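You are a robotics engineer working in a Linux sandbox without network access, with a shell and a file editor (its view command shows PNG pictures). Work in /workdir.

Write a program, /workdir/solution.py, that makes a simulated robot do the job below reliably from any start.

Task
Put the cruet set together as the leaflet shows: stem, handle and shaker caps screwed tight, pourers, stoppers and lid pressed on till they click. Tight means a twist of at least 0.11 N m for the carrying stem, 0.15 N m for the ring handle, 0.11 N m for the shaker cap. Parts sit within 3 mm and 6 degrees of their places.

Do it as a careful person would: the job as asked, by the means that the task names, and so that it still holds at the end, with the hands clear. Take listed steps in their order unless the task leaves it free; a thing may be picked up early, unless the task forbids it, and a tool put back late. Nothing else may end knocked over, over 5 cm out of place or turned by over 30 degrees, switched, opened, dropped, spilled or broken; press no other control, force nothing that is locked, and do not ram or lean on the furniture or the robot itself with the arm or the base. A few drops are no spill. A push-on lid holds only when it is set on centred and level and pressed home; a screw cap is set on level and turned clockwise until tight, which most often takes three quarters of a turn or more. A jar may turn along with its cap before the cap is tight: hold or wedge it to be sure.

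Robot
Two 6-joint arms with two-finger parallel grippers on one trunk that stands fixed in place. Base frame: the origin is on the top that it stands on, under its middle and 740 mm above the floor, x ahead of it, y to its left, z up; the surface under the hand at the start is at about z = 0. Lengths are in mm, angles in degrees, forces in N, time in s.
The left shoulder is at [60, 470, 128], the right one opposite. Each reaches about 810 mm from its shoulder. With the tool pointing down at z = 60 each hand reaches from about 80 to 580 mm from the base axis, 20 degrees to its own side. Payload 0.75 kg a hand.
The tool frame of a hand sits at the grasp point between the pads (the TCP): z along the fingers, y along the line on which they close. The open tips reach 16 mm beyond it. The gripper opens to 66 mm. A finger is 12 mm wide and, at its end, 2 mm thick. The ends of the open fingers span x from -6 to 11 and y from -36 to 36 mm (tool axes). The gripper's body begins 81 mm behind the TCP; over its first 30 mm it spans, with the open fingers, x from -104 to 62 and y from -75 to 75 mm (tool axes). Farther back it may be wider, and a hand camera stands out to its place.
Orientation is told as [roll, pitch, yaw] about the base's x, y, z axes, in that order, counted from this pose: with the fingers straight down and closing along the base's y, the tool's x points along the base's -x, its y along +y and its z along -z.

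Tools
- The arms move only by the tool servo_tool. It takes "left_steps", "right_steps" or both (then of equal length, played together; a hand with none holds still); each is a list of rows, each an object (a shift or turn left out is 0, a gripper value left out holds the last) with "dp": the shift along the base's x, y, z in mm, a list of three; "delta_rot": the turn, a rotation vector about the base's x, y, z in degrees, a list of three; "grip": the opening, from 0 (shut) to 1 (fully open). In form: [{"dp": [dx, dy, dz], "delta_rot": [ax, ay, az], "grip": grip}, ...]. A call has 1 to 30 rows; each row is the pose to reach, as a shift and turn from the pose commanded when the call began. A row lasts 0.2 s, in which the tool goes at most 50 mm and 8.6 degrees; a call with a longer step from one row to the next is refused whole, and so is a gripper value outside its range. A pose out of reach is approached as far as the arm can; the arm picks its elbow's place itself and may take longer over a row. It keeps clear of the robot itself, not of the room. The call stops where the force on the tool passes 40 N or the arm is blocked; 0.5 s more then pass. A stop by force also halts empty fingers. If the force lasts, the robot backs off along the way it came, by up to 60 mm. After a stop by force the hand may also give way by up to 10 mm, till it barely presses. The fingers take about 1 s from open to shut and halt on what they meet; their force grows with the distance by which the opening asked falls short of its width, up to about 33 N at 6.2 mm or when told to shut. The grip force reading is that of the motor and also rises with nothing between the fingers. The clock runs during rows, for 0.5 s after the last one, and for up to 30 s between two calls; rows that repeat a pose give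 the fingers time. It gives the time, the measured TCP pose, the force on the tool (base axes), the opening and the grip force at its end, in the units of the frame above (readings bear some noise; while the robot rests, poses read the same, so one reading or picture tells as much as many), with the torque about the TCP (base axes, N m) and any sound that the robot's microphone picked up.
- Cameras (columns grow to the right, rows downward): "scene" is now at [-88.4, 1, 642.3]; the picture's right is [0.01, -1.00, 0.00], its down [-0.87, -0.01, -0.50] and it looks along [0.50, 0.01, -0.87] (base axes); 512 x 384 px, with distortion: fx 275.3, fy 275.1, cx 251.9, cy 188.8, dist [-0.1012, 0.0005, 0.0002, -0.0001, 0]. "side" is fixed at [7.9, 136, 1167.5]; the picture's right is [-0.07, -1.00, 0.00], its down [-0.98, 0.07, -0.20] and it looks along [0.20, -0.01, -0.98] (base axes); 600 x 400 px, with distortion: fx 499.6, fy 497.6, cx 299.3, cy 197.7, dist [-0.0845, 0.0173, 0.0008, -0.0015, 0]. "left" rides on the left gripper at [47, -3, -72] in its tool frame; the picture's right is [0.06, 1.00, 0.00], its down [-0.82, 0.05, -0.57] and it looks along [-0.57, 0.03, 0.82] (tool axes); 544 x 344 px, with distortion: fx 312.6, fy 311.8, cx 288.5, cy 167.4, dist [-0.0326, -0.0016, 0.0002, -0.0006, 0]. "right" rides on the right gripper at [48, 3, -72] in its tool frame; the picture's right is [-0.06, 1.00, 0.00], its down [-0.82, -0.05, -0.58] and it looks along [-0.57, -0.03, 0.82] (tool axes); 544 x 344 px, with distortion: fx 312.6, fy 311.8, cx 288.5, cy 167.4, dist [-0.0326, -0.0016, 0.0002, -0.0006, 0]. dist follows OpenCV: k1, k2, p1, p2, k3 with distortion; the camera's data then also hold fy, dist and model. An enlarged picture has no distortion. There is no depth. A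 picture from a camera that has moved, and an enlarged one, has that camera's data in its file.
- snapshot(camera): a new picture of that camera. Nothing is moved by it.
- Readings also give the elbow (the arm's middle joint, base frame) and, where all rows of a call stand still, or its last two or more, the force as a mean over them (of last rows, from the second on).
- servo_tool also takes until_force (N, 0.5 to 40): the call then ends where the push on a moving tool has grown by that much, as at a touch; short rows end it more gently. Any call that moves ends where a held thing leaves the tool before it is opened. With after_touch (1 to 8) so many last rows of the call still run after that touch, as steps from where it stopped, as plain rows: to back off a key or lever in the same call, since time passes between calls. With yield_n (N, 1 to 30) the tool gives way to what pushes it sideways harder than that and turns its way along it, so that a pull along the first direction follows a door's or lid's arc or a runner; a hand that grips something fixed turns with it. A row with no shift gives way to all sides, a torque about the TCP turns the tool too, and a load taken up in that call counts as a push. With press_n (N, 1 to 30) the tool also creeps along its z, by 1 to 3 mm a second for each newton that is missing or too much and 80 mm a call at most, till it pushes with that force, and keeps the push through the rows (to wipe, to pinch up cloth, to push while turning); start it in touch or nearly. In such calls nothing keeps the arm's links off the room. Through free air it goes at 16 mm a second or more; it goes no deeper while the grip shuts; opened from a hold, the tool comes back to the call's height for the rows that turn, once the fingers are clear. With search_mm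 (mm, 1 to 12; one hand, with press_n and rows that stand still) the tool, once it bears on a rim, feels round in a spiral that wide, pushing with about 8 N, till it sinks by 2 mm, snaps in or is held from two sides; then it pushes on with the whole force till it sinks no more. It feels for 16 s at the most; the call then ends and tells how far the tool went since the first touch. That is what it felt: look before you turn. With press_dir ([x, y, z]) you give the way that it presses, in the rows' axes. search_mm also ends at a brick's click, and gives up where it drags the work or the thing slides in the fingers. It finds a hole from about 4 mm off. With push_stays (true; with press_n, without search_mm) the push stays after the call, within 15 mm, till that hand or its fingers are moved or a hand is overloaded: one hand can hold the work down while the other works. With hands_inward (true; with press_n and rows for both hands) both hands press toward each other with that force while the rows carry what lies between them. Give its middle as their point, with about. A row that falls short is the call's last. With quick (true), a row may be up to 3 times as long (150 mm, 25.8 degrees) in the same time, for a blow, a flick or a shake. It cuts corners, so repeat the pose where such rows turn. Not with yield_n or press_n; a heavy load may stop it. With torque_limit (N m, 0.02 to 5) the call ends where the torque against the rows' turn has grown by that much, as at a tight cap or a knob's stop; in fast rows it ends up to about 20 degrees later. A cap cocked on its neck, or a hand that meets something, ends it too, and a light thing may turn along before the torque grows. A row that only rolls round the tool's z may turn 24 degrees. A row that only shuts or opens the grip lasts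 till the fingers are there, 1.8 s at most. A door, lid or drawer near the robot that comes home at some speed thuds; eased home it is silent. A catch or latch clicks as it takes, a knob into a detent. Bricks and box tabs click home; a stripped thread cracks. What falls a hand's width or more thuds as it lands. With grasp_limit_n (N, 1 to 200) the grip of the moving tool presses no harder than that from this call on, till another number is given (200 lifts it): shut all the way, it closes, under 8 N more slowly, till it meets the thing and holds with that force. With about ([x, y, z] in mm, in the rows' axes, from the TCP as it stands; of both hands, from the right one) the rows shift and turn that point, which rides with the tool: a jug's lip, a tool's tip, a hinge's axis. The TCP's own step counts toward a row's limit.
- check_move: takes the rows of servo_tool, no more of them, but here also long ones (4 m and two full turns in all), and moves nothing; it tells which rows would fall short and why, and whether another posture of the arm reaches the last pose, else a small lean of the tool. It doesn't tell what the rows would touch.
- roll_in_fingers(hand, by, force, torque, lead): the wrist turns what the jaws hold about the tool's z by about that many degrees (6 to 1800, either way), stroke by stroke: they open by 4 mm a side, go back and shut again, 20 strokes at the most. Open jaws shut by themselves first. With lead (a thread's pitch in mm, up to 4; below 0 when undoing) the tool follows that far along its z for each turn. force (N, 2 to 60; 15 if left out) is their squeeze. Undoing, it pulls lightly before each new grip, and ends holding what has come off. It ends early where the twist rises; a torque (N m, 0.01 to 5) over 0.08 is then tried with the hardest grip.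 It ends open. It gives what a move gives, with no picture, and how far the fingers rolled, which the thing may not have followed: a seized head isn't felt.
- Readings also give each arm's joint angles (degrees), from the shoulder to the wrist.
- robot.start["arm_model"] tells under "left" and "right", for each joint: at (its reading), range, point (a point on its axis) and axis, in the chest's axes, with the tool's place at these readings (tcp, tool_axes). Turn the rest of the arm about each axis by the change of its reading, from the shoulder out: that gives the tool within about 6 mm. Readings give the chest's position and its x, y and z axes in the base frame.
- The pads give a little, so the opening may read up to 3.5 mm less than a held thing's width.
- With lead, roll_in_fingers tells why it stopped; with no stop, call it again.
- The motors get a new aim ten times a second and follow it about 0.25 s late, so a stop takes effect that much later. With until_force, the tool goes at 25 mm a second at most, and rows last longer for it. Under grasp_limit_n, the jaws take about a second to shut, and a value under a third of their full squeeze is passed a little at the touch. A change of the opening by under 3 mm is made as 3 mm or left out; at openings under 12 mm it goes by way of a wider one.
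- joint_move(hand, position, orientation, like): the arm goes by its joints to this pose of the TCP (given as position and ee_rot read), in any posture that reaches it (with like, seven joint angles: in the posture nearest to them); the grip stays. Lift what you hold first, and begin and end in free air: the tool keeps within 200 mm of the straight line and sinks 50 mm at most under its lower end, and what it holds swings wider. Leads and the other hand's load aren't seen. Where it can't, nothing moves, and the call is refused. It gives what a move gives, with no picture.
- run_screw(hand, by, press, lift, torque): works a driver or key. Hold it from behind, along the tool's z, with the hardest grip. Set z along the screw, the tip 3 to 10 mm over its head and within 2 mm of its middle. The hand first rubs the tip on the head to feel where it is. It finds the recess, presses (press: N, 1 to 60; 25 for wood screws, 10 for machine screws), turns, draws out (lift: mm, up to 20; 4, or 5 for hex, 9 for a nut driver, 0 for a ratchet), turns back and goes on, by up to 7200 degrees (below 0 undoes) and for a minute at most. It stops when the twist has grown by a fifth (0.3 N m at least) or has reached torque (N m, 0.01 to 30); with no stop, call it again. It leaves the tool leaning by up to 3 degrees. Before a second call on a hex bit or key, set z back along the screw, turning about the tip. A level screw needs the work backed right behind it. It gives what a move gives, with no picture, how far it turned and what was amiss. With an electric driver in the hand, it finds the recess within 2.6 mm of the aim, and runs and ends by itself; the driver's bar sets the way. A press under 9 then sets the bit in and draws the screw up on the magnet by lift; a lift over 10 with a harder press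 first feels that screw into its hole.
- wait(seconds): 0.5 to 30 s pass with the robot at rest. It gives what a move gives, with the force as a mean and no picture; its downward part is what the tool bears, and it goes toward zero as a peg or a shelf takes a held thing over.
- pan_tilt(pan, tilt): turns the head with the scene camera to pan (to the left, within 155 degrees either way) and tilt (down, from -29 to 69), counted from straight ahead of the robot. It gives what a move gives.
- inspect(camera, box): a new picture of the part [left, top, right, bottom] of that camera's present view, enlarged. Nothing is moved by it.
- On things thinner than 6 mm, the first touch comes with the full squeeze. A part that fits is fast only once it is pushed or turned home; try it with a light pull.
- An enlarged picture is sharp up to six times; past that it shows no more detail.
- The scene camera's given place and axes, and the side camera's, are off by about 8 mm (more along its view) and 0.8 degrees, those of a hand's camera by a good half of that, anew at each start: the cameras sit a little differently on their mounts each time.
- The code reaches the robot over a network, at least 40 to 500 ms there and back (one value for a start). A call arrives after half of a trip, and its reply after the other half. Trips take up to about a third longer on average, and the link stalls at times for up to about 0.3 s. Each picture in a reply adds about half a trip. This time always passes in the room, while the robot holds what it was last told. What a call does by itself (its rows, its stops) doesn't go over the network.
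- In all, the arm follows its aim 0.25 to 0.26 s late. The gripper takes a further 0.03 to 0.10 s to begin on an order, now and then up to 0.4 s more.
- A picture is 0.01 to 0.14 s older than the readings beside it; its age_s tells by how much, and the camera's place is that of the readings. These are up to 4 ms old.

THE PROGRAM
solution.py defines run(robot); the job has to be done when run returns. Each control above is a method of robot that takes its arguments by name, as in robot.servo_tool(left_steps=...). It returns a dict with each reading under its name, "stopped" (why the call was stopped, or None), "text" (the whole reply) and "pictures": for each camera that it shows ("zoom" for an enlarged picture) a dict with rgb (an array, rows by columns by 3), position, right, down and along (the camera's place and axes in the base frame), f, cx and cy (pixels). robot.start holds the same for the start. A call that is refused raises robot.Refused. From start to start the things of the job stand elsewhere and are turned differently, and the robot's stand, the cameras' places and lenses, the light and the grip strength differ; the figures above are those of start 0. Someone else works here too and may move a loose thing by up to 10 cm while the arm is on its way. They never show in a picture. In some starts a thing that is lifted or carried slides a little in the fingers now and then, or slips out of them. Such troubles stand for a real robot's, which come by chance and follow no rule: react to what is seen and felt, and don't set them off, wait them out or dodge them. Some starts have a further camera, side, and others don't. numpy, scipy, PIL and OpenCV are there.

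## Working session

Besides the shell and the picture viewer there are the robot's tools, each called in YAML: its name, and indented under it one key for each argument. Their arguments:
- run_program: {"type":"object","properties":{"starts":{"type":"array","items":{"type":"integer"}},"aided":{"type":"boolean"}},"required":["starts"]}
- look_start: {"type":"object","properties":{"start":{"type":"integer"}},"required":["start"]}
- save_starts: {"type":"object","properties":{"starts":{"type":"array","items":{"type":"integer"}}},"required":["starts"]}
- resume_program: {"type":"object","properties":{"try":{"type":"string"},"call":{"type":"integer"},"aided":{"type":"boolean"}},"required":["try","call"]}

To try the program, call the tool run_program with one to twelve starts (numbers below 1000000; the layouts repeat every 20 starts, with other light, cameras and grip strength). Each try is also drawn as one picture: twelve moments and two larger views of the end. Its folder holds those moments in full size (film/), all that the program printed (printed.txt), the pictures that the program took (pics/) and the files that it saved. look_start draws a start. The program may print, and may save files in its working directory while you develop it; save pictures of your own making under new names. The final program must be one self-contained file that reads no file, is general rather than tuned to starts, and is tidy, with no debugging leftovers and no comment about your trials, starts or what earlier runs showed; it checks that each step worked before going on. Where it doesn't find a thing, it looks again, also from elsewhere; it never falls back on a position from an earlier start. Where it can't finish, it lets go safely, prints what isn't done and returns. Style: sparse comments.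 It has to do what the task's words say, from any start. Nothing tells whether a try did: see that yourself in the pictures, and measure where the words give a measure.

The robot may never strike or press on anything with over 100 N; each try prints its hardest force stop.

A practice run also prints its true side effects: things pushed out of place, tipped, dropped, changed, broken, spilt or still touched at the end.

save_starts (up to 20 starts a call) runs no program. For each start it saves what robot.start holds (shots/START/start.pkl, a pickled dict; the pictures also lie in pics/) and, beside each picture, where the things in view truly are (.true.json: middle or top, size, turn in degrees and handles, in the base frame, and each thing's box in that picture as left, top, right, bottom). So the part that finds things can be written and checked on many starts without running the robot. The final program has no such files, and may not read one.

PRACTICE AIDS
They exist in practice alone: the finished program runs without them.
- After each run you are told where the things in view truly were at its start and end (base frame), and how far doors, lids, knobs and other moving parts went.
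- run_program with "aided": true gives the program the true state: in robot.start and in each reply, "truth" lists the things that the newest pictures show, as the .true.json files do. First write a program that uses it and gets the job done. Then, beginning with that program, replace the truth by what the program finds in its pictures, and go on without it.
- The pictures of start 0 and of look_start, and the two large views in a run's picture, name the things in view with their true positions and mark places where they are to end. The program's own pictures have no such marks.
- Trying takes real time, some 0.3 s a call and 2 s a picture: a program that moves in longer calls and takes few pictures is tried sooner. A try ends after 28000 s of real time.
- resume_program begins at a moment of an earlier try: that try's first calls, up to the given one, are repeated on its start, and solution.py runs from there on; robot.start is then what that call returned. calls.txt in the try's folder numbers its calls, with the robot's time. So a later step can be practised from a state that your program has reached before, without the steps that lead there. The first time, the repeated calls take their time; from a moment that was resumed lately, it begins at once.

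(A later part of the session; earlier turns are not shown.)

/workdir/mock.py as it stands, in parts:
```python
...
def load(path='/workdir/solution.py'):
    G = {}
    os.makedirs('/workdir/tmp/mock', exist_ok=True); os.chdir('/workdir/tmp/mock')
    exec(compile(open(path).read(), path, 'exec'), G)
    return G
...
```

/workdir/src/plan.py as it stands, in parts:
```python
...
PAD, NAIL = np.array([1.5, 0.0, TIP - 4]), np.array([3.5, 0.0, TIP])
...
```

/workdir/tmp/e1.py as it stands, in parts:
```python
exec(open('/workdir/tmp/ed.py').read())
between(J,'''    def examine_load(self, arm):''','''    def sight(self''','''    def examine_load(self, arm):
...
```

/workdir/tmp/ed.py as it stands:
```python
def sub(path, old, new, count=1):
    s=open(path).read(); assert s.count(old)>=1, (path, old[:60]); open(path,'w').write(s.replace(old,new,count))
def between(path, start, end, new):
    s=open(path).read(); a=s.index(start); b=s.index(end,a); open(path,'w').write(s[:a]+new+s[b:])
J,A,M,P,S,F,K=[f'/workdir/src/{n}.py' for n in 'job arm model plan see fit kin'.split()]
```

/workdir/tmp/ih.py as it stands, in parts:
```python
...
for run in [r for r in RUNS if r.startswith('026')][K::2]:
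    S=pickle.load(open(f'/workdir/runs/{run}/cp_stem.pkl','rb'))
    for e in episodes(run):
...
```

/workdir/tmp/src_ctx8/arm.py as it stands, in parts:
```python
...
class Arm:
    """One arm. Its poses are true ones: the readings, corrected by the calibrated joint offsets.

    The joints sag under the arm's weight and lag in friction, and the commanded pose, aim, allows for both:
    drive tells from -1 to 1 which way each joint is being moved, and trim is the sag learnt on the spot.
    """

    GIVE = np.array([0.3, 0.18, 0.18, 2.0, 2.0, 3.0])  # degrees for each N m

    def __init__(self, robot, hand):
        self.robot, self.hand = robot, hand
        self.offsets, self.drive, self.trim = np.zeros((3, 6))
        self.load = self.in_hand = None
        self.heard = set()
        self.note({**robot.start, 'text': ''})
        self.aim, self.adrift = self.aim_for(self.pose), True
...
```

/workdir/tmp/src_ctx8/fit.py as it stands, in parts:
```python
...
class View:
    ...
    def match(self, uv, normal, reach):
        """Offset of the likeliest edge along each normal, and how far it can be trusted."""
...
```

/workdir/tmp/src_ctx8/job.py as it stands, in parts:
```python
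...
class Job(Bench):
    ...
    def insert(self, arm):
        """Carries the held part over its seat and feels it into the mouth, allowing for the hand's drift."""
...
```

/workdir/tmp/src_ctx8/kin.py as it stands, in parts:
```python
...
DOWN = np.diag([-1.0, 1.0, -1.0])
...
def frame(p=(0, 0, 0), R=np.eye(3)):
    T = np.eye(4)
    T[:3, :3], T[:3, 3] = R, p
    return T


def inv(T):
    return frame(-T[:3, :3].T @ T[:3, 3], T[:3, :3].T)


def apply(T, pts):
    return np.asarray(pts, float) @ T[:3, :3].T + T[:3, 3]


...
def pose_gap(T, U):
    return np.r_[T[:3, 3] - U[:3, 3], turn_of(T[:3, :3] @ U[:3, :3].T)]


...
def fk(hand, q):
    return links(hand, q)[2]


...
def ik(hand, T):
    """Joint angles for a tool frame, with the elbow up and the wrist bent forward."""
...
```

```bash
cd /workdir && awk '/CHECKPOINT vinegar_stopper/,/CHECKPOINT salt_shaker/' runs/027_start253/trace.txt | grep -v "^#\|settle" | cut -c1-260 | tail -75
```

```text
     TEXT stops so far: 1, the hardest at 40 N | stopped in row 3 (left hand): the force on the tool passed its limit at 40 N (the readings are from after the stop); the commanded pose is now the measured one
   press 40 [-1.2  5.   1.8  1.3  0.   0.1] [3.1, -4.6, 3.3] stopped in row 3 (left hand): the force on the tool passed its limit at 40 N (the readings are from after the stop); the commanded pose is now the measured one 
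     TEXT stops so far: 1, the hardest at 40 N
SETBACK the vinegar stopper has not clicked
     TEXT stops so far: 1, the hardest at 40 N
     TEXT stops so far: 1, the hardest at 40 N
   survey block 0.81
   survey tray 0.95
   survey tray 0.94
   survey oilcr=0.81 oilpo=0.50 oilst=0.44 vincr=0.82 vinpo=0.63 vinst=0.61 potpo=0.68 pepsh=0.65 lidli=0.70 stest=0.65 rinri=0.88 salca=0.75 pepca=0.80 salsh=0.67
   survey cup 0.69 [  3.7 -61.3   3.9]
   survey cup 0.74 [ 1.7 62.4  4. ]
SURVEY call 507 t 856.0 cpu 2.3 unknown [] off [('pepper shaker', '<pepper shaker 244,-310 z4-66 y-90 t0 err [ 4.2 -2.9 -0.2]>')]
PRESS vinegar stopper 6.0 left [105.   0.  10.]
     TEXT stops so far: 1, the hardest at 40 N
     TEXT stops so far: 1, the hardest at 40 N
   fit 152 VINEGAR_STOPPER call 510 share 0.77 n 151 moved [ 0.3  0.8  1.1 -0.  -0.   0.4] at [397.5   8.6 117.9]
     TEXT stops so far: 1, the hardest at 40 N
     TEXT stops so far: 1, the hardest at 40 N
     TEXT stops so far: 1, the hardest at 40 N
     TEXT stops so far: 1, the hardest at 40 N
     TEXT stops so far: 1, the hardest at 40 N
     TEXT stops so far: 1, the hardest at 40 N
   press 5 [-0.4  1.6  1.   0.2  0.1  0.2] [-7.5, 10.4, 3.0]  
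     TEXT stops so far: 1, the hardest at 40 N
   press 10 [-0.   2.1  0.9  0.5 -0.2  0.2] [0.0, -0.2, 10.9]  
     TEXT stops so far: 1, the hardest at 40 N
   press 15 [ 0.2  1.9  0.7  0.6 -0.1  0.1] [5.8, -8.4, 18.2]  
     TEXT stops so far: 1, the hardest at 40 N
   press 20 [-0.1  2.2  0.7  0.7 -0.1  0.2] [5.4, -8.7, 22.8]  
     TEXT stops so far: 1, the hardest at 40 N
   press 25 [ 0.2  2.9  0.7  0.9 -0.1  0.1] [7.0, -10.9, 24.7]  
     TEXT stops so far: 1, the hardest at 40 N
   press 30 [-0.8  4.4  0.8  1.4 -0.   0. ] [-8.1, 8.1, 19.5]  
     TEXT stops so far: 1, the hardest at 40 N
   press 35 [-0.4  4.2  0.7  1.4 -0.1  0.1] [6.5, -11.2, 34.1]  
     TEXT stops so far: 1, the hardest at 40 N
   press 40 [-0.4  4.3  0.6  1.5 -0.2  0.1] [4.8, -8.6, 36.0]  
     TEXT stops so far: 2, the hardest at 40 N | stopped in row 3 (left hand): the force on the tool passed its limit at 40 N (the readings are from after the stop); the commanded pose is now the measured one
   press 45 [-0.7  4.7  0.9  1.5 -0.1  0.1] [4.6, -4.3, 3.5] stopped in row 3 (left hand): the force on the tool passed its limit at 40 N (the readings are from after the stop); the commanded pose is now the measured one 
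     TEXT stops so far: 2, the hardest at 40 N
SETBACK the vinegar stopper has not clicked
     TEXT stops so far: 2, the hardest at 40 N
     TEXT stops so far: 2, the hardest at 40 N
     TEXT stops so far: 2, the hardest at 40 N
   survey block 0.82
   survey tray 0.95
   survey tray 0.94
   survey oilcr=0.81 oilpo=0.51 oilst=0.44 vincr=0.82 vinpo=0.62 vinst=0.59 potpo=0.68 pepsh=0.66 lidli=0.68 stest=0.67 rinri=0.87 salca=0.76 pepca=0.77 salsh=0.69
   survey cup 0.68 [  3.7 -61.3   3.9]
   survey cup 0.76 [ 1.7 62.4  4. ]
SURVEY call 534 t 895.9 cpu 2.1 unknown [] off []
PRESS vinegar stopper 5.3 left [150.   0.  10.]
     TEXT stops so far: 2, the hardest at 40 N
     TEXT stops so far: 2, the hardest at 40 N
     TEXT stops so far: 2, the hardest at 40 N
   fit 153 VINEGAR_STOPPER call 538 share 0.72 n 149 moved [-0.2  1.5 -0.   0.2 -0.1  0.1] at [396.9   9.2 116.8]
     TEXT stops so far: 2, the hardest at 40 N
     TEXT stops so far: 2, the hardest at 40 N
     TEXT stops so far: 2, the hardest at 40 N
     TEXT stops so far: 2, the hardest at 40 N
     TEXT stops so far: 2, the hardest at 40 N
     TEXT stops so far: 2, the hardest at 40 N
   press 5 [-1.4  0.9  2.1  0.   0.1 -0.1] [-2.9, 4.8, 4.2]  
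     TEXT stops so far: 2, the hardest at 40 N
   press 10 [-1.6  0.7  1.6  0.   0.3 -0.2] [-2.2, 2.0, 10.4]  
     TEXT stops so far: 2, the hardest at 40 N
   press 15 [-1.8  0.7  1.6  0.2  0.4 -0.1] [-4.3, 6.3, 12.2]  
     TEXT stops so far: 2, the hardest at 40 N
   press 20 [-2.3  1.5  1.7  0.3  0.6 -0.1] [-4.6, 5.6, 14.5]  
     TEXT heard: snap | stops so far: 2, the hardest at 40 N
   press 25 [-2.5  1.5  1.2  0.4  0.6 -0.1] [2.6, -4.3, 23.0]  {'snap'}
     TEXT stops so far: 2, the hardest at 40 N
     TEXT stops so far: 2, the hardest at 40 N
CHECKPOINT salt_shaker call 550 t 925.3
```

```bash
cd /workdir && awk '/CHECKPOINT vinegar_stopper/,/CHECKPOINT salt_shaker/' runs/027_start253/trace.txt | grep -v "^#\|settle\|TEXT stops" | cut -c1-200 | head -90 | tail -62; echo; grep -h "heard: snap" -A1 runs/02[467]_start*/trace.txt | grep "   press" | awk '{print $2}' | sort -n | uniq -c
```

```text
   found [ 0.3  0.1 -2.   0.4  0.2  0.2] <vinegar stopper 200,-100 z-2-18 y30 t90 err [ 0.3  0.  -1.9]>
   fit 117 VINEGAR_STOPPER call 414 share 0.80 n 95 moved [-0.   0.2  0.6 -0.   0.1  0.3] at [ 204.8 -109.     6.7]
   fit 118 VINEGAR_STOPPER call 414 share 0.80 n 95 moved [-0.   0.2  0.6 -0.   0.1  0.3] at [ 204.8 -109.     6.7]
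   fit 119 VINEGAR_STOPPER call 414 share 0.80 n 95 moved [-0.1  0.3  0.6  0.   0.1  0.3] at [ 204.8 -109.     6.7]
   fit 120 VINEGAR_STOPPER call 416 share 0.91 n 96 moved [ 0.  -0.1 -0.  -0.  -0.  -0. ] at [ 204.7 -109.    31.6]
   fit 121 VINEGAR_STOPPER call 416 share 0.91 n 96 moved [ 0.  -0.1 -0.  -0.  -0.  -0. ] at [ 204.7 -109.    31.6]
   fit 122 VINEGAR_STOPPER call 416 share 0.91 n 96 moved [ 0.  -0.1 -0.  -0.1 -0.  -0. ] at [ 204.7 -109.    31.6]
   fit 123 VINEGAR_STOPPER call 419 share 0.94 n 96 moved [ 0. -0. -0.  0.  0.  0.] at [398.7   8.4 154.3]
   fit 124 VINEGAR_STOPPER call 419 share 0.94 n 96 moved [ 0. -0. -0.  0.  0.  0.] at [398.7   8.4 154.3]
   fit 125 VINEGAR_STOPPER call 419 share 0.94 n 96 moved [ 0. -0. -0.  0.  0.  0.] at [398.7   8.4 154.3]
   vantage 0.74 0.74 [0. 0. 0.]
   fit 126 VINEGAR_POURER call 420 share 0.81 n 181 moved [ 0.5  1.3 -0.   0.2  0.3  2.6] at [397.7   9.   93. ]
   aim [0. 0. 0.] [0. 0. 0.] [397.8   8.9 116.1]
   above [-0.4 -0.1 18.3]
   peck -7.5 [ 0.5 -0.3 12.8] mouth 14.2
   fit 127 VINEGAR_STOPPER call 428 share 0.93 n 96 moved [ 0.  0.  0.  0. -0. -0.] at [396.8  10.4 137.5]
   fit 128 VINEGAR_STOPPER call 428 share 0.93 n 96 moved [ 0.  0.  0.  0. -0. -0.] at [396.8  10.4 137.5]
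   fit 129 VINEGAR_STOPPER call 428 share 0.93 n 96 moved [ 0.  0.  0.  0. -0. -0.] at [396.8  10.4 137.5]
   aim [-0.8  0.4  0. ] [ 0.3 -0.2  0. ] [397.8   8.9 116.1]
   above [-0.6 -0.1 18.6]
   peck -7.5 [ 0.8 -0.8 13.7] mouth 14.2
   fit 130 VINEGAR_STOPPER call 435 share 0.91 n 96 moved [-0. -0.  0. -0. -0. -0.] at [397.7  11.2 136.6]
   fit 131 VINEGAR_STOPPER call 435 share 0.91 n 96 moved [-0. -0.  0. -0. -0. -0.] at [397.7  11.2 136.6]
   fit 132 VINEGAR_STOPPER call 435 share 0.91 n 96 moved [-0.  -0.   0.  -0.1 -0.  -0. ] at [397.7  11.2 136.6]
   aim [-0.7  1.1  0. ] [ 0.4 -0.4  0. ] [397.8   8.9 116.1]
   above [ 0.5  0.3 18.8]
   peck -5.0 [-0.4 -0.4 13.9] mouth 14.2
   fit 133 VINEGAR_STOPPER call 442 share 0.94 n 96 moved [ 0. -0.  0. -0. -0. -0.] at [396.3  11.3 147.4]
   fit 134 VINEGAR_STOPPER call 442 share 0.94 n 96 moved [ 0. -0.  0. -0. -0. -0.] at [396.3  11.3 147.4]
   fit 135 VINEGAR_STOPPER call 442 share 0.94 n 96 moved [ 0. -0.  0. -0. -0. -0.] at [396.3  11.3 147.4]
   vantage 0.74 0.74 [0. 0. 0.]
   fit 136 VINEGAR_POURER call 443 share 0.80 n 144 moved [0.3 0.1 0.1 0.3 0.3 1.9] at [398.1   9.   93.1]
   aim [0.5 0.9 0. ] [ 0.2 -0.4  0. ] [398.2   8.9 116.2]
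   above [-0.1 -0.2 17.7]
   peck -7.5 [ 0.9 -1.  13.6] mouth 14.2
   fit 137 VINEGAR_STOPPER call 450 share 0.92 n 96 moved [-0.  0.  0. -0.  0.  0.] at [399.4  11.  138. ]
   fit 138 VINEGAR_STOPPER call 450 share 0.92 n 96 moved [-0.  0.  0. -0.  0.  0.] at [399.4  11.  138. ]
   fit 139 VINEGAR_STOPPER call 450 share 0.92 n 96 moved [ 0. -0.  0. -0. -0. -0.] at [399.4  11.  138. ]
   aim [-0.1  1.2  0. ] [ 0.4 -0.5  0. ] [398.2   8.9 116.2]
   above [-0.5  0.3 18.4]
   peck -7.5 [-0.6 -0.7 13.6] mouth 14.2
   fit 140 VINEGAR_STOPPER call 457 share 0.90 n 95 moved [ 0.  -0.  -0.  -0.  -0.1 -0. ] at [396.9  11.2 136.9]
   fit 141 VINEGAR_STOPPER call 457 share 0.90 n 95 moved [ 0.  -0.  -0.  -0.  -0.1 -0. ] at [396.9  11.2 136.9]
   fit 142 VINEGAR_STOPPER call 457 share 0.90 n 95 moved [ 0.  -0.  -0.  -0.  -0.1 -0. ] at [396.9  11.2 136.9]
   aim [0.3 1.5 0. ] [ 0.2 -0.5  0. ] [398.2   8.9 116.2]
   above [-0.2  0.4 18.6]
   peck -7.5 [ 2.  -0.3 13.5] mouth 14.2
   fit 143 VINEGAR_STOPPER call 464 share 0.94 n 96 moved [-0.  -0.   0.  -0.   0.1  0. ] at [399.3  12.  148.9]
   fit 144 VINEGAR_STOPPER call 464 share 0.94 n 96 moved [-0.  -0.   0.  -0.   0.1  0. ] at [399.3  12.  148.9]
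   fit 145 VINEGAR_STOPPER call 464 share 0.94 n 96 moved [-0.  -0.   0.  -0.   0.1  0. ] at [399.3  12.  148.9]
   vantage 0.74 0.74 [0. 0. 0.]
   fit 146 VINEGAR_POURER call 465 share 0.76 n 153 moved [-0.1 -0.   0.2  0.3  0.3  3.5] at [398.1   8.9  93.2]
   aim [-0.2 -1.   0. ] [ 0.4 -0.5  0. ] [398.2   8.8 116.3]
   above [-0.4  0.3 17.2]
   peck -7.5 [-0.4 -0.9 13.5] mouth 14.2
   fit 147 VINEGAR_STOPPER call 474 share 0.93 n 95 moved [ 0.  -0.  -0.  -0.  -0.1 -0. ] at [396.8   8.6 137.4]
   fit 148 VINEGAR_STOPPER call 474 share 0.93 n 95 moved [ 0.  -0.  -0.  -0.  -0.1 -0. ] at [396.8   8.6 137.4]
   fit 149 VINEGAR_STOPPER call 474 share 0.93 n 96 moved [ 0.  -0.  -0.  -0.  -0.1 -0. ] at [396.8   8.6 137.4]
   aim [ 0.4 -0.5  0. ] [ 0.3 -0.5  0. ] [398.2   8.8 116.3]
   above [-0.1 -0.3 18.7]
   peck -16.2 [-0.2 -0.   0.7] mouth 14.2
   seated vinegar stopper pecks 8 [ 0.4 -0.5] [ 0.2 -0.5  0.7] [-0.  0.  1.]

      1 5
     26 10
     30 15
     39 20
     49 25
     17 30
      1 35
```

```bash
cd /workdir && awk '/seated vinegar stopper/,/SETBACK/' runs/027_start253/trace.txt | grep -v "TEXT stops" | cut -c1-230 | head -60
```

```text
   seated vinegar stopper pecks 8 [ 0.4 -0.5] [ 0.2 -0.5  0.7] [-0.  0.  1.]
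#481 t=821.2 servo_tool left n=1 [0.4]  -> p=[406.1, 23.2, 130.4] r=[-1.9, 73.8, 92.1] F=[-1.5, 0.2, 1.8] M=[-0.06, -0.02, 0.03] w=24.7 g=0.0 
#482 t=822.9 servo_tool left n=5 [[-1.7, 30.8, 20.0], [-0.6, -1.1, -0.2]]  -> p=[405.1, 51.9, 140.5] r=[-1.9, 73.8, 91.8] F=[7.4, -6.6, -3.4] M=[-0.01, 0.06, 0.18] w=24.7 g=0.0 
   fit 150 VINEGAR_STOPPER call 483 share 0.82 n 146 moved [ 0.7 -1.6 -0.5 -0.3 -0.1  2.2] at [398.9   7.3 116.3]
   placed vinegar stopper 0.82 [ 0.7 -1.6  0.1] <vinegar stopper 398,6 z117-139 y109 t0 err [ 0.9  1.3 -0.9]> <vinegar pourer 398,6 z93-130 y-134 t0 err [ 0.2  2.8 -0.3]>
PRESS vinegar stopper 4.6 left [-60.   0. -10.]
#484 t=830.0 servo_tool left n=29 [[-10.7, -50.5, 33.3], [31.3, -107.6, -114.6]]  -> p=[397.9, 7.8, 178.5] r=[-1.7, -10.3, -61.1] F=[-11.6, 14.7, -5.9] M=[-0.11, 0.01, 0.11] w=24.7 g=0.1 
#485 t=831.1 servo_tool left n=1 [0.5]  -> p=[398.7, 6.2, 176.7] r=[-1.8, -10.6, -61.1] F=[5.8, -6.7, 4.4] M=[0.13, 0.09, 0.13] w=35.7 g=0.0 
   fit 151 VINEGAR_STOPPER call 486 share 0.68 n 162 moved [-1.2 -1.5  0.8  0.   0.   0. ] at [397.    7.3 117.7]
#487 t=832.7 servo_tool left n=1 [0.0]  -> p=[398.4, 6.8, 176.4] r=[-1.7, -10.4, -61.1] F=[-4.5, 7.3, -3.0] M=[-0.15, 0.0, 0.06] w=0.0 g=22.2 
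#488 t=834.0 servo_tool left n=3 [[-3.1, -0.2, -2.1], [-0.7, -0.2, 0.3]]  -> p=[396.7, 5.3, 165.6] r=[-2.1, -10.1, -61.1] F=[13.6, -17.4, 4.7] M=[0.12, 0.06, 0.02] w=0.0 g=21.5 
   settle 0 7 [ 0.3  0.9 -2.1]
#489 t=835.3 servo_tool left n=3 [[0.4, -0.3, -5.3], [-0.1, -0.5, 0.2]]  -> p=[396.5, 4.6, 160.8] r=[-1.6, -10.4, -61.1] F=[13.0, -16.0, 4.1] M=[0.07, 0.08, -0.12] w=0.0 g=21.9 
   settle 1 0 [0.3 0.1 0.2]
#490 t=836.6 servo_tool left n=3 [[3.2, 2.1, -5.0], [-0.1, 0.1, 0.1]]  -> p=[396.4, 4.6, 157.5] r=[-1.6, -10.6, -61.0] F=[11.7, -14.9, 4.7] M=[0.11, 0.07, 0.1] w=0.0 g=22.0 
#491 t=837.9 servo_tool left n=3 [[0.1, 1.6, -20.3], [2.2, 1.3, 0.0]]  -> p=[395.5, 6.5, 157.1] r=[-1.7, -10.3, -61.3] F=[-7.4, 10.0, 2.4] M=[-0.11, -0.05, -0.08] w=0.0 g=21.6 
   press 5 [-0.7  2.   1.5  0.3 -0.  -0.2] [-7.4, 10.0, 2.4]  
#492 t=839.2 servo_tool left n=3 [[-0.7, 1.8, -7.1], [1.0, 0.7, 0.5]]  -> p=[395.9, 6.7, 156.9] r=[-1.6, -10.3, -61.1] F=[-2.3, 3.8, 9.2] M=[0.11, 0.09, -0.11] w=0.0 g=22.3 
   press 10 [-0.3  2.2  1.3  0.4 -0.1  0. ] [-2.3, 3.8, 9.2]  
#493 t=840.5 servo_tool left n=3 [[-0.8, 1.8, -7.1], [1.0, 0.6, -0.0]]  -> p=[395.9, 7.1, 156.9] r=[-1.5, -9.9, -61.0] F=[-1.2, 1.5, 13.5] M=[0.04, 0.03, -0.11] w=0.0 g=21.1 
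   press 15 [-0.3  2.6  1.3  0.8 -0.   0.2] [-1.2, 1.5, 13.5]  
#494 t=841.8 servo_tool left n=3 [[-1.0, 1.8, -7.0], [1.0, 0.6, -0.5]]  -> p=[395.5, 7.5, 156.8] r=[-1.5, -10.0, -61.3] F=[6.1, -8.8, 21.7] M=[0.18, 0.1, 0.04] w=0.0 g=21.4 
   press 20 [-0.7  3.   1.2  0.7 -0.1 -0.1] [6.1, -8.8, 21.7]  
#495 t=843.1 servo_tool left n=3 [[-0.9, 2.0, -6.9], [1.0, 0.6, 0.5]]  -> p=[395.3, 8.5, 156.6] r=[-1.4, -9.8, -61.1] F=[2.6, -3.7, 23.4] M=[0.25, 0.08, -0.1] w=0.0 g=21.9 
   press 25 [-0.9  4.   1.   0.9 -0.1  0.1] [2.6, -3.7, 23.4]  
#496 t=844.4 servo_tool left n=3 [[-1.0, 2.0, -6.9], [1.0, 0.6, -0.4]]  -> p=[395.1, 9.7, 156.6] r=[-1.3, -9.3, -61.1] F=[-4.1, 5.6, 23.2] M=[0.06, -0.04, 0.03] w=0.0 g=21.8 
   press 30 [-1.1  5.2  1.   1.4  0.1  0.1] [-4.1, 5.6, 23.2]  
#497 t=845.6 servo_tool left n=3 [[-1.1, 2.1, -6.8], [1.0, 0.6, -0.2]]  -> p=[394.2, 10.5, 156.5] r=[-1.3, -8.9, -61.1] F=[-7.8, 9.2, 24.2] M=[0.04, -0.16, 0.06] w=0.0 g=21.9 
   press 35 [-2.   6.   1.   1.7  0.3  0.1] [-7.8, 9.2, 24.2]  
#498 t=846.9 servo_tool left n=3 [[-1.1, 2.1, -6.7], [1.0, 0.6, -0.0]]  -> p=[395.0, 9.5, 157.4] r=[-1.3, -9.4, -61.1] F=[3.1, -4.6, 3.3] M=[0.13, 0.0, 0.05] w=0.4 g=0.6 STOP
   press 40 [-1.2  5.   1.8  1.3  0.   0.1] [3.1, -4.6, 3.3] stopped in row 3 (left hand): the force on the tool passed its limit at 40 N (the readings are from after the stop); the commanded pose is now the measured one 
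#499 t=848.6 servo_tool left n=5 [[3.2, -5.5, 35.3], [-2.8, -1.2, 0.1]]  -> p=[396.0, 3.7, 195.1] r=[-1.6, -12.3, -61.5] F=[-11.8, 14.0, -6.7] M=[-0.01, -0.11, -0.07] w=0.0 g=0.0 
SETBACK the vinegar stopper has not clicked
```

```bash
cd /workdir && cat > tmp/pr.py <<'EOF'
import re,glob,numpy as np
np.set_printoptions(precision=1, suppress=True, linewidth=200)
from collections import defaultdict
by=defaultdict(list)
for p in sorted(glob.glob('/workdir/runs/02[467]_start*/trace.txt')):
    cur=None
    for l in open(p):
        if l.startswith('PRESS'):
            m=re.match(r'PRESS (.*?) (\S+) (left|right) \[(.*)\]',l); cur=dict(name=m[1],hand=m[3],st=np.array(m[4].split(),float),rows=[],run=p.split('/')[-2]); by[m[1].split()[-1]].append(cur)
        elif l.startswith('   press') and cur is not None:
            a=re.findall(r'\[(.*?)\]',l); cur['rows'].append((int(l.split()[1]),np.array(a[0].split(),float),np.array(a[1].split(','),float),'snap' in l))
for k,v in by.items():
    print(k)
    for c in v:
        r=c['rows']
        if k=='stopper' or not r[-1][3] or r[-1][0]>=30:
            if k=='stopper' and r[-1][3] and r[-1][0]<25 and np.linalg.norm(r[-1][1][:2])<2.5: continue
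            print('  ',c['run'],c['name'][:3],c['hand'][0],c['st'],'F',r[-1][0],'snap' if r[-1][3] else 'NONE','first',r[0][1][:3],'last',r[-1][1][:3],r[-1][2])
EOF
python3 - < tmp/pr.py
```

```text
pourer
   024_start181 oil l [45.  0.  0.] F 30 snap first [ 0.2 -0.8  0.7] last [ 0.7 -0.7 -0.7] [ 1.9 -3.5 26. ]
   024_start183 oil l [-0.  0.  0.] F 30 snap first [0.6 0.6 0.4] last [ 0.7  0.1 -0.8] [ 1.4 -3.3 28.8]
   024_start183 vin r [-0.  0.  0.] F 30 snap first [ 0.5 -0.5  1.1] last [ 0.1 -0.3  0.1] [ 0.6  0.5 23.6]
   024_start184 oil l [60.  0.  0.] F 30 snap first [ 0.4 -0.3  1.6] last [ 0.4 -0.4 -0. ] [ 2.8 -5.8 27.5]
   024_start186 vin r [-0.  0.  0.] F 30 snap first [-0.5 -0.2  0.9] last [-1.2 -1.1 -0.5] [ 0.1  2.3 24.4]
   024_start187 oil l [45.  0.  0.] F 30 snap first [-0.1  0.   0.4] last [-0.1  0.4 -1.1] [-2.6  2.3 21.2]
   024_start189 oil l [-0.  0.  0.] F 30 snap first [ 0.3 -0.6  0.4] last [ 0.4 -0.2 -0.8] [ 2.  -1.9 26.2]
   024_start199 vin r [-0.  0.  0.] F 30 snap first [ 0.7 -0.2  1.2] last [ 0.4 -0.6 -0.1] [ 2.3  4.5 30.1]
   026_start232 oil l [-0.  0.  0.] F 30 snap first [ 0.9 -0.1  0.2] last [ 0.6  0.6 -1.1] [ 3.9 -4.5 30. ]
   026_start238 oil l [-0.  0.  0.] F 30 snap first [ 0.8 -0.9 -0. ] last [ 0.7 -1.4 -1.5] [-0.9 -2.7 24.7]
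   027_start241 vin r [-0.  0.  0.] F 30 snap first [-0.1 -0.   0.8] last [-0.2  0.2 -0.1] [-1.2  0.1 23.2]
   027_start254 oil l [180.   0.   0.] F 30 snap first [ 0.7 -0.7  0.3] last [ 0.2 -0.5 -0.8] [-0.7  7.1 22.8]
   027_start254 vin r [165.   0.   0.] F 30 snap first [-0.1 -0.6 -0.1] last [-0.6 -1.4 -1.5] [-6.  -5.5 19.2]
stopper
   024_start181 oil l [45.  0.  0.] F 25 snap first [-1.1 -1.   0.8] last [-1.2 -1.  -0.4] [ 0.2 -2.3 21.3]
   024_start181 vin r [-0.  0.  0.] F 25 snap first [-0.5  0.9  0.6] last [-0.2  1.4 -0.5] [-2.6 -1.4 21.6]
   024_start183 oil l [-0.  0.  0.] F 25 snap first [-0.4  0.5  0.4] last [-0.5 -0.1 -0.9] [-1.1 -1.  21.2]
   024_start185 vin l [-60.   0.  -5.] F 25 snap first [ 0.2 -0.8  1.2] last [-1.   0.6  0.1] [-2.3  5.9 17.6]
   024_start190 vin r [-0.  0.  0.] F 25 snap first [ 0.4 -0.3  1. ] last [ 0.3 -0.6 -0.2] [-1.1 -1.5 20.6]
   024_start194 vin r [-60.   0.   0.] F 30 snap first [ 0.7 -1.   0.6] last [ 0.2 -0.9 -0.8] [ 3.   5.2 26.6]
   024_start198 oil l [-0.  0.  0.] F 25 snap first [-0.2  0.3  0.3] last [-0.2  0.7 -1. ] [-2.4 -1.3 22.8]
   024_start199 vin r [-0.  0.  0.] F 25 snap first [-0.1 -0.2  0.5] last [-0.5 -1.3 -1. ] [-2.7 -1.2 21. ]
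   026_start222 oil r [ 45.   0. -10.] F 35 snap first [-0.6  0.1  2.5] last [-4.2 -3.8  1.4] [-7.5 -9.5 24.1]
   026_start228 vin r [-0.  0.  0.] F 25 snap first [0.2 0.6 1.5] last [ 0.1 -0.2  0.3] [-0.4  4.3 21.4]
   026_start229 oil l [-0.  0.  0.] F 25 snap first [ 0.2 -0.7  1.4] last [0.5 0.6 0.4] [ 0.   2.  21.2]
   026_start229 vin l [45.  0.  0.] F 25 snap first [0.9 0.2 2.7] last [0.7 0.6 1.4] [ 3.4 -5.4 25.7]
   026_start232 vin r [-0.  0.  0.] F 25 snap first [ 0.4  0.2 -0.1] last [ 0.6  0.2 -1.1] [ 4.4  5.6 23.8]
   026_start234 oil l [180.   0.   0.] F 25 snap first [ 0.4 -0.1  0.5] last [ 0.6 -0.2 -0.6] [ 1.1  0.1 22.2]
   026_start235 oil l [-60.   0. -10.] F 30 snap first [-0.6  0.6  0.7] last [-3.8  4.2  0.4] [ 0.3  0.5 23. ]
   026_start236 vin r [165.   0.   0.] F 25 snap first [0.5 0.9 0.6] last [-0.3 -0.2 -0.3] [-4.  -4.9 17.1]
   026_start238 oil l [-0.  0.  0.] F 25 snap first [0.1 1.1 1.9] last [0.1 0.8 0.5] [-0.7 -3.4 24.1]
   026_start238 vin l [-60.   0.  -5.] F 30 snap first [0.6 1.  0.8] last [ 0.6  2.7 -0.6] [-1.1 -2.5 25.5]
   027_start241 oil l [-165.    0.    0.] F 25 snap first [0.  0.9 0.8] last [ 0.   1.2 -0.8] [ 2.5 -7.  25.6]
   027_start243 oil l [-0.  0.  0.] F 25 snap first [-0.2  0.4  0.6] last [-0.3  0.7 -0.7] [ 0.8 -1.9 23.4]
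   027_start243 vin r [-0.  0.  0.] F 30 snap first [-0.5 -0.3  0.9] last [-0.7 -0.3 -0.4] [-1.5 -1.9 23.2]
   027_start250 oil l [-0.  0.  0.] F 25 snap first [0.2 0.1 0.1] last [ 0.4 -0.1 -1.4] [-1.   0.9 19.7]
   027_start252 oil l [-0.  0.  0.] F 25 snap first [-0.6 -0.8  0.4] last [-0.9 -0.7 -0.8] [ 0.3  0.8 21.1]
   027_start253 vin l [-60.   0. -10.] F 40 NONE first [-0.7  2.   1.5] last [-1.2  5.   1.8] [ 3.1 -4.6  3.3]
   027_start253 vin l [105.   0.  10.] F 45 NONE first [-0.4  1.6  1. ] last [-0.7  4.7  0.9] [ 4.6 -4.3  3.5]
   027_start253 vin l [150.   0.  10.] F 25 snap first [-1.4  0.9  2.1] last [-2.5  1.5  1.2] [ 2.6 -4.3 23. ]
   027_start254 oil l [180.   0.   0.] F 25 snap first [ 0.2 -0.7  0.9] last [ 0.5 -0.8 -0.1] [ 0.7  1.6 22.4]
   027_start259 vin r [-0.  0.  0.] F 25 snap first [ 0.1 -0.4  0.6] last [-0.3 -1.5 -0.8] [-3.8 -2.6 18.3]
lid
```

```bash
cd /workdir && cat > tmp/gv.py <<'EOF'
import re,glob,sys
sys.path.insert(0,'/workdir')
from svy import *
np.set_printoptions(precision=2, suppress=True, linewidth=200)
pat=re.compile(r'#\d+ t=\S+ servo_tool (\w+) n=\d+ (\[.*?\]) +-> p=(\[.*?\]) r=(\[.*?\]) F=(\[.*?\]) M=(\[.*?\])')
GIVE=Arm.GIVE
def jac(h,q):
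    T=fk(h,q); return np.array([pose_gap(fk(h,q+0.01*e),T)*np.r_[[1e-3/np.radians(0.01)]*3,[100]*3] for e in np.eye(6)])
data=[]
for p in sorted(glob.glob('/workdir/runs/02[467]_start*/trace.txt')):
    seq=None; last=None
    for l in open(p):
        if l.startswith('PRESS'): seq=[]; data.append((p,l,seq))
        elif l.startswith('#'): last=l
        elif l.startswith('   press') and seq is not None and 'STOP' not in last:
            m=pat.match(last); h=m[1]; row=eval(m[2]); pos,r,F,M=(np.array(eval(m[k])) for k in (3,4,5,6))
            T=frame(pos,Rotation.from_euler('xyz',r,degrees=True).as_matrix()@DOWN); q=ik(h,T); J=jac(h,q)
            seq.append((int(l.split()[1]),h,q,J@np.r_[F,M],J,'snap' in l))
rows=[]
for p,l,seq in data:
    for a,b in zip(seq,seq[1:]):
        dqc=-GIVE*5*a[4][:,2]
        rows.append(np.r_[dqc-(b[2]-a[2]),b[3]-a[3],dqc])
R=np.array(rows)
for j in range(6):
    x,y=R[:,j],R[:,6+j]
    print(j,'tau/deg',(x@y)/(x@x),'-> give',(x@x)/(x@y),'inverse',(x@y)/(y@y),'corr',np.corrcoef(x,y)[0,1].round(2),'rms',x.std().round(2),y.std().round(2))
# long differences
rows=[]
for p,l,seq in data:
    if len(seq)>3:
        a,b=seq[0],seq[-1]; dqc=-GIVE*(b[0]-a[0])*a[4][:,2]
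        rows.append(np.r_[dqc-(b[2]-a[2]),b[3]-a[3],dqc])
        lean=float(l.split('[')[1].strip(' ]\n').split()[-1])
        if abs(lean)>=5: print(p.split('/')[-2],l[6:].strip(),b[0],'cmd',dqc,'moved',b[2]-a[2],'tau',b[3]-a[3])
R=np.array(rows)
for j in range(6):
    x,y=R[:,j],R[:,6+j]
    print(j,'-> give',(x@x)/(x@y),'inverse',(x@y)/(y@y),'corr',np.corrcoef(x,y)[0,1].round(2),'rms',x.std().round(2),y.std().round(2))
EOF
python3 - < tmp/gv.py
```

```text
0 tau/deg 0.19745570621980546 -> give 5.0644269499449726 inverse 0.002803307070158018 corr 0.04 rms 0.05 0.4
1 tau/deg -3.7415138898835547 -> give -0.26727149208341505 inverse -0.1558643724901681 corr -0.05 rms 0.1 1.31
2 tau/deg -2.522951570501209 -> give -0.39636115559734675 inverse -0.036870923623418046 corr 0.06 rms 0.16 2.19
3 tau/deg -0.47673034695594674 -> give -2.0976218660827293 inverse -0.12485921304268688 corr -0.23 rms 0.09 0.18
4 tau/deg -3.397236950417977 -> give -0.29435685958760266 inverse -0.07551954616218146 corr -0.52 rms 0.18 1.26
5 tau/deg 0.1522768388318197 -> give 6.566986862029871 inverse 0.4286828878802831 corr 0.26 rms 0.15 0.09
024_start185 vinegar stopper 1.2 left [-60.   0.  -5.] 25 cmd [-0.    1.91  1.13  0.1   0.58 -0.  ] moved [-0.03 -0.02  0.22  0.17  0.31  0.16] tau [-0.63 -3.33  1.31 -0.35  2.98 -0.08]
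024_start198 vinegar pourer 1.8 left [-60.   0.  -5.] 20 cmd [-0.    1.48  0.85 -0.72  0.48 -0.  ] moved [ 0.15  0.13 -0.04 -0.43  0.28  0.  ] tau [ 0.04 -5.19 -2.15 -0.04  0.6   0.06]
024_start199 oil pourer 1.3 right [60.  0. -5.] 25 cmd [-0.    1.93  1.16 -0.48  0.91 -0.  ] moved [ 0.2  -0.03  0.26 -0.38  0.28  0.05] tau [ 0.45 -4.6  -0.36  0.18  1.97  0.06]
026_start222 oil pourer 3.6 right [-105.    0.    5.] 20 cmd [-0.    1.5   0.85 -0.12  0.5  -0.  ] moved [-0.01  0.1   0.01 -0.08  0.07 -0.11] tau [-0.31 -6.76 -5.04  0.06 -1.47  0.13]
026_start222 oil stopper 4.0 right [ 45.   0. -10.] 35 cmd [-0.    3.03  1.81  0.37  2.16 -0.  ] moved [-0.06  0.15 -0.25  0.24  1.78  0.1 ] tau [-0.39 -9.01 -2.29 -0.18  2.61  0.05]
026_start235 oil pourer 3.9 left [-60.   0. -10.] 20 cmd [-0.    1.51  0.89  0.05  0.91 -0.  ] moved [ 0.   -0.17  0.49 -0.08  0.28  0.2 ] tau [-0.19 -6.42 -3.64 -0.05 -0.21 -0.11]
026_start235 oil stopper 4.3 left [-60.   0. -10.] 30 cmd [-0.    2.51  1.48  0.09  1.54 -0.  ] moved [ 0.03 -0.04 -0.01  0.1   1.37 -0.1 ] tau [-0.19 -6.61 -1.75 -0.16  1.87 -0.02]
026_start238 vinegar pourer 2.0 left [-60.   0.  -5.] 20 cmd [-0.    1.48  0.86 -0.72  0.51 -0.  ] moved [ 0.09  0.08  0.09 -0.32  0.11  0.02] tau [ 0.89 -5.59 -1.9   0.52  1.09  0.12]
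026_start238 vinegar stopper 2.5 left [-60.   0.  -5.] 30 cmd [-0.    2.48  1.42 -1.17  0.88 -0.  ] moved [ 0.21  0.48 -0.64 -0.88  0.98  0.09] tau [ 1.92 -9.18 -3.9   0.79  1.14  0.04]
027_start253 vinegar pourer 4.2 left [-60.   0. -10.] 20 cmd [-0.    1.55  0.91 -0.34  1.08 -0.  ] moved [ 0.07  0.34 -0.43 -0.2   0.85  0.52] tau [-0.45 -8.21 -6.57 -0.04 -2.31 -0.17]
027_start253 vinegar stopper 4.6 left [-60.   0. -10.] 35 cmd [-0.    3.09  1.79 -0.66  2.07 -0.  ] moved [ 0.09  0.2  -0.42 -0.64  1.53  0.36] tau [  0.29 -12.3   -7.15   0.15  -0.66   0.11]
027_start253 vinegar stopper 6.0 left [105.   0.  10.] 40 cmd [-0.    3.56  2.08 -1.46  2.24  0.  ] moved [ 0.2   0.27 -0.52 -1.03  1.11  0.01] tau [  0.76 -17.84 -14.48   0.94  -5.28   0.01]
027_start253 vinegar stopper 5.3 left [150.   0.  10.] 25 cmd [-0.    2.03  1.19  0.27  1.27 -0.  ] moved [-0.03  0.23 -0.31  0.25  0.62 -0.03] tau [  0.45 -10.34  -8.02  -0.12  -2.69  -0.01]
027_start255 oil pourer 4.3 left [-60.   0. -10.] 20 cmd [-0.    1.52  0.89  0.05  0.96 -0.  ] moved [ 0.06  0.08 -0.18 -0.11  1.1   0.05] tau [ 0.01 -2.1   2.66 -0.16  3.82 -0.05]
027_start257 oil stopper 1.9 left [-60.   0.  -5.] 20 cmd [-0.    1.45  0.85 -0.28  0.46 -0.  ] moved [ 0.15  0.02  0.13 -0.34  0.11  0.14] tau [ 0.56 -4.41 -1.89  0.27  0.6  -0.11]
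027_start259 oil pourer 1.2 right [60.  0. -5.] 25 cmd [-0.    1.92  1.16 -0.48  0.85 -0.  ] moved [ 0.08 -0.07  0.33 -0.18  0.05 -0.1 ] tau [ 0.79 -8.63 -6.78  0.48 -1.62 -0.18]
0 -> give -0.3522693777910093 inverse -0.092233120625657 corr -0.47 rms 0.09 0.52
1 -> give -0.24848808948454665 inverse -0.23384324372173512 corr -0.66 rms 0.41 2.22
2 -> give -0.24634966072310724 inverse -0.1870848821714155 corr -0.41 rms 0.35 2.53
3 -> give -0.8234921812700473 inverse -0.4033337920193273 corr -0.67 rms 0.17 0.29
4 -> give -0.8278319241681378 inverse -0.04899454510626791 corr -0.28 rms 0.23 1.35
5 -> give -664.071434427743 inverse -0.00339175842280385 corr -0.0 rms 0.16 0.11
```

```bash
cd /workdir && cat > tmp/gv2.py <<'EOF'
exec(open('/workdir/tmp/gv.py').read().split('rows=[]')[0])
for kindname in ('stopper','pourer','lid'):
    rows=[]
    for p,l,seq in data:
        if len(seq)>2 and kindname in l:
            S=pickle.load(open(p.replace('trace.txt','cp_stem.pkl'),'rb')); a,b=seq[0],seq[-1]
            off=S['arms'][a[1]=='right'][0]; q=a[2]+off; h=a[1]
            lev=np.array([(apply(fk(h,q+0.01*e),NAIL)-apply(fk(h,q),NAIL))[2] for e in np.eye(6)])/np.radians(.01)/1000
            F=b[0]-a[0]
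            rows.append(np.r_[-GIVE*F*a[4][:,2],F*lev,b[2]-a[2]])
    R=np.array(rows); print(kindname,len(R))
    for j in (3,4):
        A=R[:,[j,6+j]]; x,res,*_=np.linalg.lstsq(A,R[:,12+j],rcond=None); cov=np.linalg.inv(A.T@A)*res/len(R)
        print('  joint',j,'moved = a*cmd + b*torque',x,'+-',np.sqrt(np.diag(cov)),'give',x[1]/x[0],'rms',np.sqrt(res/len(R)),R[:,12+j].std().round(2))
EOF
python3 - < tmp/gv2.py
```

```text
stopper 61
  joint 3 moved = a*cmd + b*torque [0.71 0.06] +- [0.04 0.18] give 0.0810155032654309 rms [0.11] 0.28
  joint 4 moved = a*cmd + b*torque [0.69 0.01] +- [0.21 0.41] give 0.020710372944568255 rms [0.2] 0.43
pourer 70
  joint 3 moved = a*cmd + b*torque [0.54 0.15] +- [0.03 0.17] give 0.2752305493995673 rms [0.08] 0.19
  joint 4 moved = a*cmd + b*torque [ 0.2  -0.72] +- [0.14 0.32] give -3.5690344950059765 rms [0.18] 0.24
lid 7
  joint 3 moved = a*cmd + b*torque [ 1.09 -1.59] +- [0.28 1.56] give -1.4647931539171528 rms [0.12] 0.21
  joint 4 moved = a*cmd + b*torque [1.41 0.17] +- [0.26 1.51] give 0.1221443800271716 rms [0.05] 0.14
```

```bash
cd /workdir && python3 - <<'EOF'
exec(open('/workdir/tmp/ed.py').read())
sub(A,"GIVE = np.array([0.3, 0.18, 0.18, 2.0, 2.0, 3.0])","GIVE = np.array([0.3, 0.18, 0.18, 0.5, 0.5, 0.5])")
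EOF
f(){ awk "/CHECKPOINT $2 /,/$3/" runs/$1/trace.txt | grep -v "^#\|settle\|TEXT stops\|survey\|above\|vantage" | awk '/^   fit/{k=$3 $5; if(k==pk){hold=hold" | "$7" "$11$12$13$14$15$16$17; next} else {if(hold)print hold; hold=$0; pk=k; next}} {if(hold)print hold; hold=""; pk=""; print}' | cut -c1-${4:-215}; }; declare -f f > tmp/f.sh; f 027_start245 stem SETBACK
```

```text
CHECKPOINT stem call 50 t 100.5
SURVEY call 56 t 100.5 cpu 2.6 unknown [] off [('block', '<block 273,-30 z0-46 y9 t0 err [ 4.6 -2.2  0. ]>'), ('stem', '<stem 370,140 z4-134 y-90 t0 err [ 7.1 -3.6  0. ]>'), ('oil cruet', '<oil cruet 355,245 z4-109 
CHOOSE stem left 0.3 0.3 5 [377.6 136.4  68.5  -0.    0.   -5. ]  False
   fit 13 STEM call 59 share 0.62 n 247 moved [-2.9  2.9  0.   0.2  0.1 -0. ] at [374.2 139.3   4. ]
   found [-2.8  2.7  0.   0.   0.   0. ] <stem 370,140 z4-134 y-90 t0 err [ 4.4 -0.9  0. ]>
   fit 14 STEM call 66 share 0.59 n 55 moved [ 0.1 -0.1 -0.2 -0.   0.   0.1] at [374.7 138.4   3.7] | 0.59 [0.1-0.1-0.2-0.0.0.1] | 0.60 [-0.-0.2-0.-0.10.60.]
   fit 17 STEM call 68 share 0.87 n 55 moved [ 0.5 -0.  -0.2 -0.  -0.1  0.3] at [373.8 140.5  29.9] | 0.87 [0.5-0.-0.2-0.-0.10.3] | 0.89 [0.7-0.1-0.4-0.1-1.0.
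   fit 20 STEM call 70 share 0.76 n 56 moved [-0.   0.   0.1 -0.   0.   0.1] at [271.7   4.6  68.3] | 0.76 [-0.0.0.1-0.0.0.1]at | 0.77 [-0.-0.10.1-0.8-0.20.]
   fit 23 BLOCK call 71 share 0.88 n 219 moved [ 0.6  0.6 -0.1 -0.1 -0.2 -0. ] at [278.2 -31.6  -0.1]
   aim [0. 0. 0.] [0. 0. 0.] [273.    4.1  34.8]
   peck -5.0 [ 1.9 -2.8 10.4] mouth 11.0
   fit 24 STEM call 78 share 0.65 n 57 moved [-0.5  1.3 -0.1  0.   0.  -0. ] at [272.4   7.5  54.7] | 0.65 [-0.51.3-0.10.0.-0.] | 0.65 [-0.51.40.20.50.20.]
   aim [-1.   1.4  0. ] [ 1.  -1.4  0. ] [273.    4.1  34.8]
   peck -5.0 [ 0.8 -1.6 10.6] mouth 11.0
   fit 27 STEM call 84 share 0.61 n 58 moved [-0.3  0.9 -1.2  0.   0.  -0. ] at [271.4   7.5  53.8] | 0.61 [-0.30.9-1.20.0.-0.] | 0.63 [-0.41.2-0.41.10.4-0.]
   aim [-0.4  2.   0. ] [ 0.9 -1.5  0. ] [273.    4.1  34.8]
   peck -5.0 [ 0.6 -0.1  9.6] mouth 11.0
   fit 30 STEM call 90 share 0.69 n 58 moved [-0.1  0.5  0.7  0.1  0.  -0.1] at [273.4   8.5  66.5] | 0.69 [-0.10.40.80.10.-0.1]at | 0.70 [-0.20.81.21.50.5-0.]
   fit 33 BLOCK call 91 share 0.89 n 216 moved [ 0.1 -0.1  0.  -0.  -0.2 -0. ] at [278.2 -31.6   0. ]
   aim [-0.1  1.6  0. ] [ 0.8 -1.1  0. ] [273.1   4.1  34.9]
   peck -5.0 [ 1.4 -2.4  9.9] mouth 11.0
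   fit 34 STEM call 99 share 0.63 n 61 moved [-0.1  0.5 -0.3  0.   0.  -0. ] at [273.1   7.8  53.5] | 0.63 [-0.10.5-0.30.0.-0.] | 0.67 [-0.72.1-0.2.71.-0.1]at
   aim [-0.4  2.1  0. ] [ 0.9 -1.4  0. ] [273.1   4.1  34.9]
   peck -5.0 [ 0.8 -1.1  9.6] mouth 11.0
   fit 37 STEM call 105 share 0.59 n 66 moved [-0.3  0.6 -2.6  0.1  0.  -0. ] at [272.3   8.2  52.9] | 0.59 [-0.30.6-2.60.10.-0.] | 0.67 [-0.51.4-0.62.30.9-0.]
   aim [-1.9  1.8  0. ] [ 0.9 -1.3  0. ] [273.1   4.1  34.9]
   peck -7.5 [ 0.8 -1.5  9. ] mouth 11.0
   fit 40 STEM call 112 share 0.71 n 60 moved [-0.2  0.7  1.2  0.1  0.  -0.2] at [271.1   7.5  68.8] | 0.71 [-0.20.71.20.10.-0.2]at | 0.75 [-0.41.11.91.90.7-0.1]at
   fit 43 BLOCK call 113 share 0.90 n 211 moved [ 0.6 -0.1 -0.3 -0.  -0.3  0. ] at [278.6 -31.7  -0.3]
   aim [-0.1  1.9  0. ] [ 0.9 -1.4  0. ] [273.4   4.   34.6]
   peck -5.0 [ 1.2 -1.6 10.1] mouth 11.0
   fit 44 STEM call 120 share 0.60 n 61 moved [-0.2  0.4  0.1  0.   0.   0. ] at [273.7   9.1  52.6] | 0.60 [-0.20.40.10.0.0.] | 0.64 [-0.71.50.22.31.-0.]
   aim [-1.9  0.4  0. ] [ 0.9 -1.4  0. ] [273.4   4.   34.6]
   peck -5.0 [ 1.1 -1.5  9.5] mouth 11.0
   fit 47 STEM call 129 share 0.64 n 61 moved [-0.2  0.6 -0.2  0.1  0.  -0.1] at [272.4   5.4  55.9] | 0.64 [-0.20.5-0.20.10.-0.1]at | 0.71 [-0.41.0.82.20.8-0.]
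   aim [-3.2  0.7  0. ] [ 0.9 -1.4  0. ] [273.4   4.   34.6]
   peck -2.5 [ 0.4 -0.8 11.7] mouth 11.0
   fit 50 STEM call 134 share 0.80 n 59 moved [-0.   0.1  0.1  0.1 -0.  -0.2] at [271.2   5.8  69.2] | 0.80 [-0.0.10.10.1-0.-0.2]at | 0.80 [-0.10.30.30.90.3-0.]
   fit 53 BLOCK call 135 share 0.90 n 203 moved [-0.1  0.2 -0.3  0.  -0.3  0.1] at [278.3 -31.4  -0.3]
   aim [-1.6  2.3  0. ] [ 0.9 -1.3  0. ] [273.1   4.2  34.7]
   peck -5.0 [ 1.7 -3.6 10.9] mouth 11.0
   fit 54 STEM call 142 share 0.59 n 63 moved [-0.7  1.5 -2.2  0.1  0.1  0.1] at [271.5   9.9  49.8] | 0.59 [-0.71.5-2.20.10.10.1]at | 0.62 [-1.2.4-0.12.41.-0.]
   aim [-2.  3.  0.] [ 1.  -1.5  0. ] [273.1   4.2  34.7]
   peck -7.5 [ 1.6 -2.3  8.8] mouth 11.0
   fit 57 STEM call 149 share 0.64 n 61 moved [ 0.  -0.1 -1.4  0.   0.   0.1] at [271.5   8.7  52.5] | 0.64 [0.-0.-1.40.0.0.1] | 0.67 [-0.30.91.1.90.7-0.1]at
   aim [-2.3  3.3  0. ] [ 1.  -1.6  0. ] [273.1   4.2  34.7]
   peck -13.0 [ 2.4 -5.   7.1] mouth 11.0
   seated stem pecks 12 [-2.3  3.3] [ 0.2 -1.7  7.1] [-0.  0.  1.]
   fit 60 STEM call 159 share 0.24 n 233 moved [ 4.7  2.7  0.4 -0.1  0.1  0. ] at [277.7   6.9  42.5]
   placed stem 0.24 [4.7 2.7 7.8] <stem 306,-63 z28-60 y-151 t91 err [-28.1  70.   63.5]> <block 273,-30 z0-46 y9 t0 err [ 5.1 -1.4  0. ]>
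SETBACK the stem is not where it was put
```

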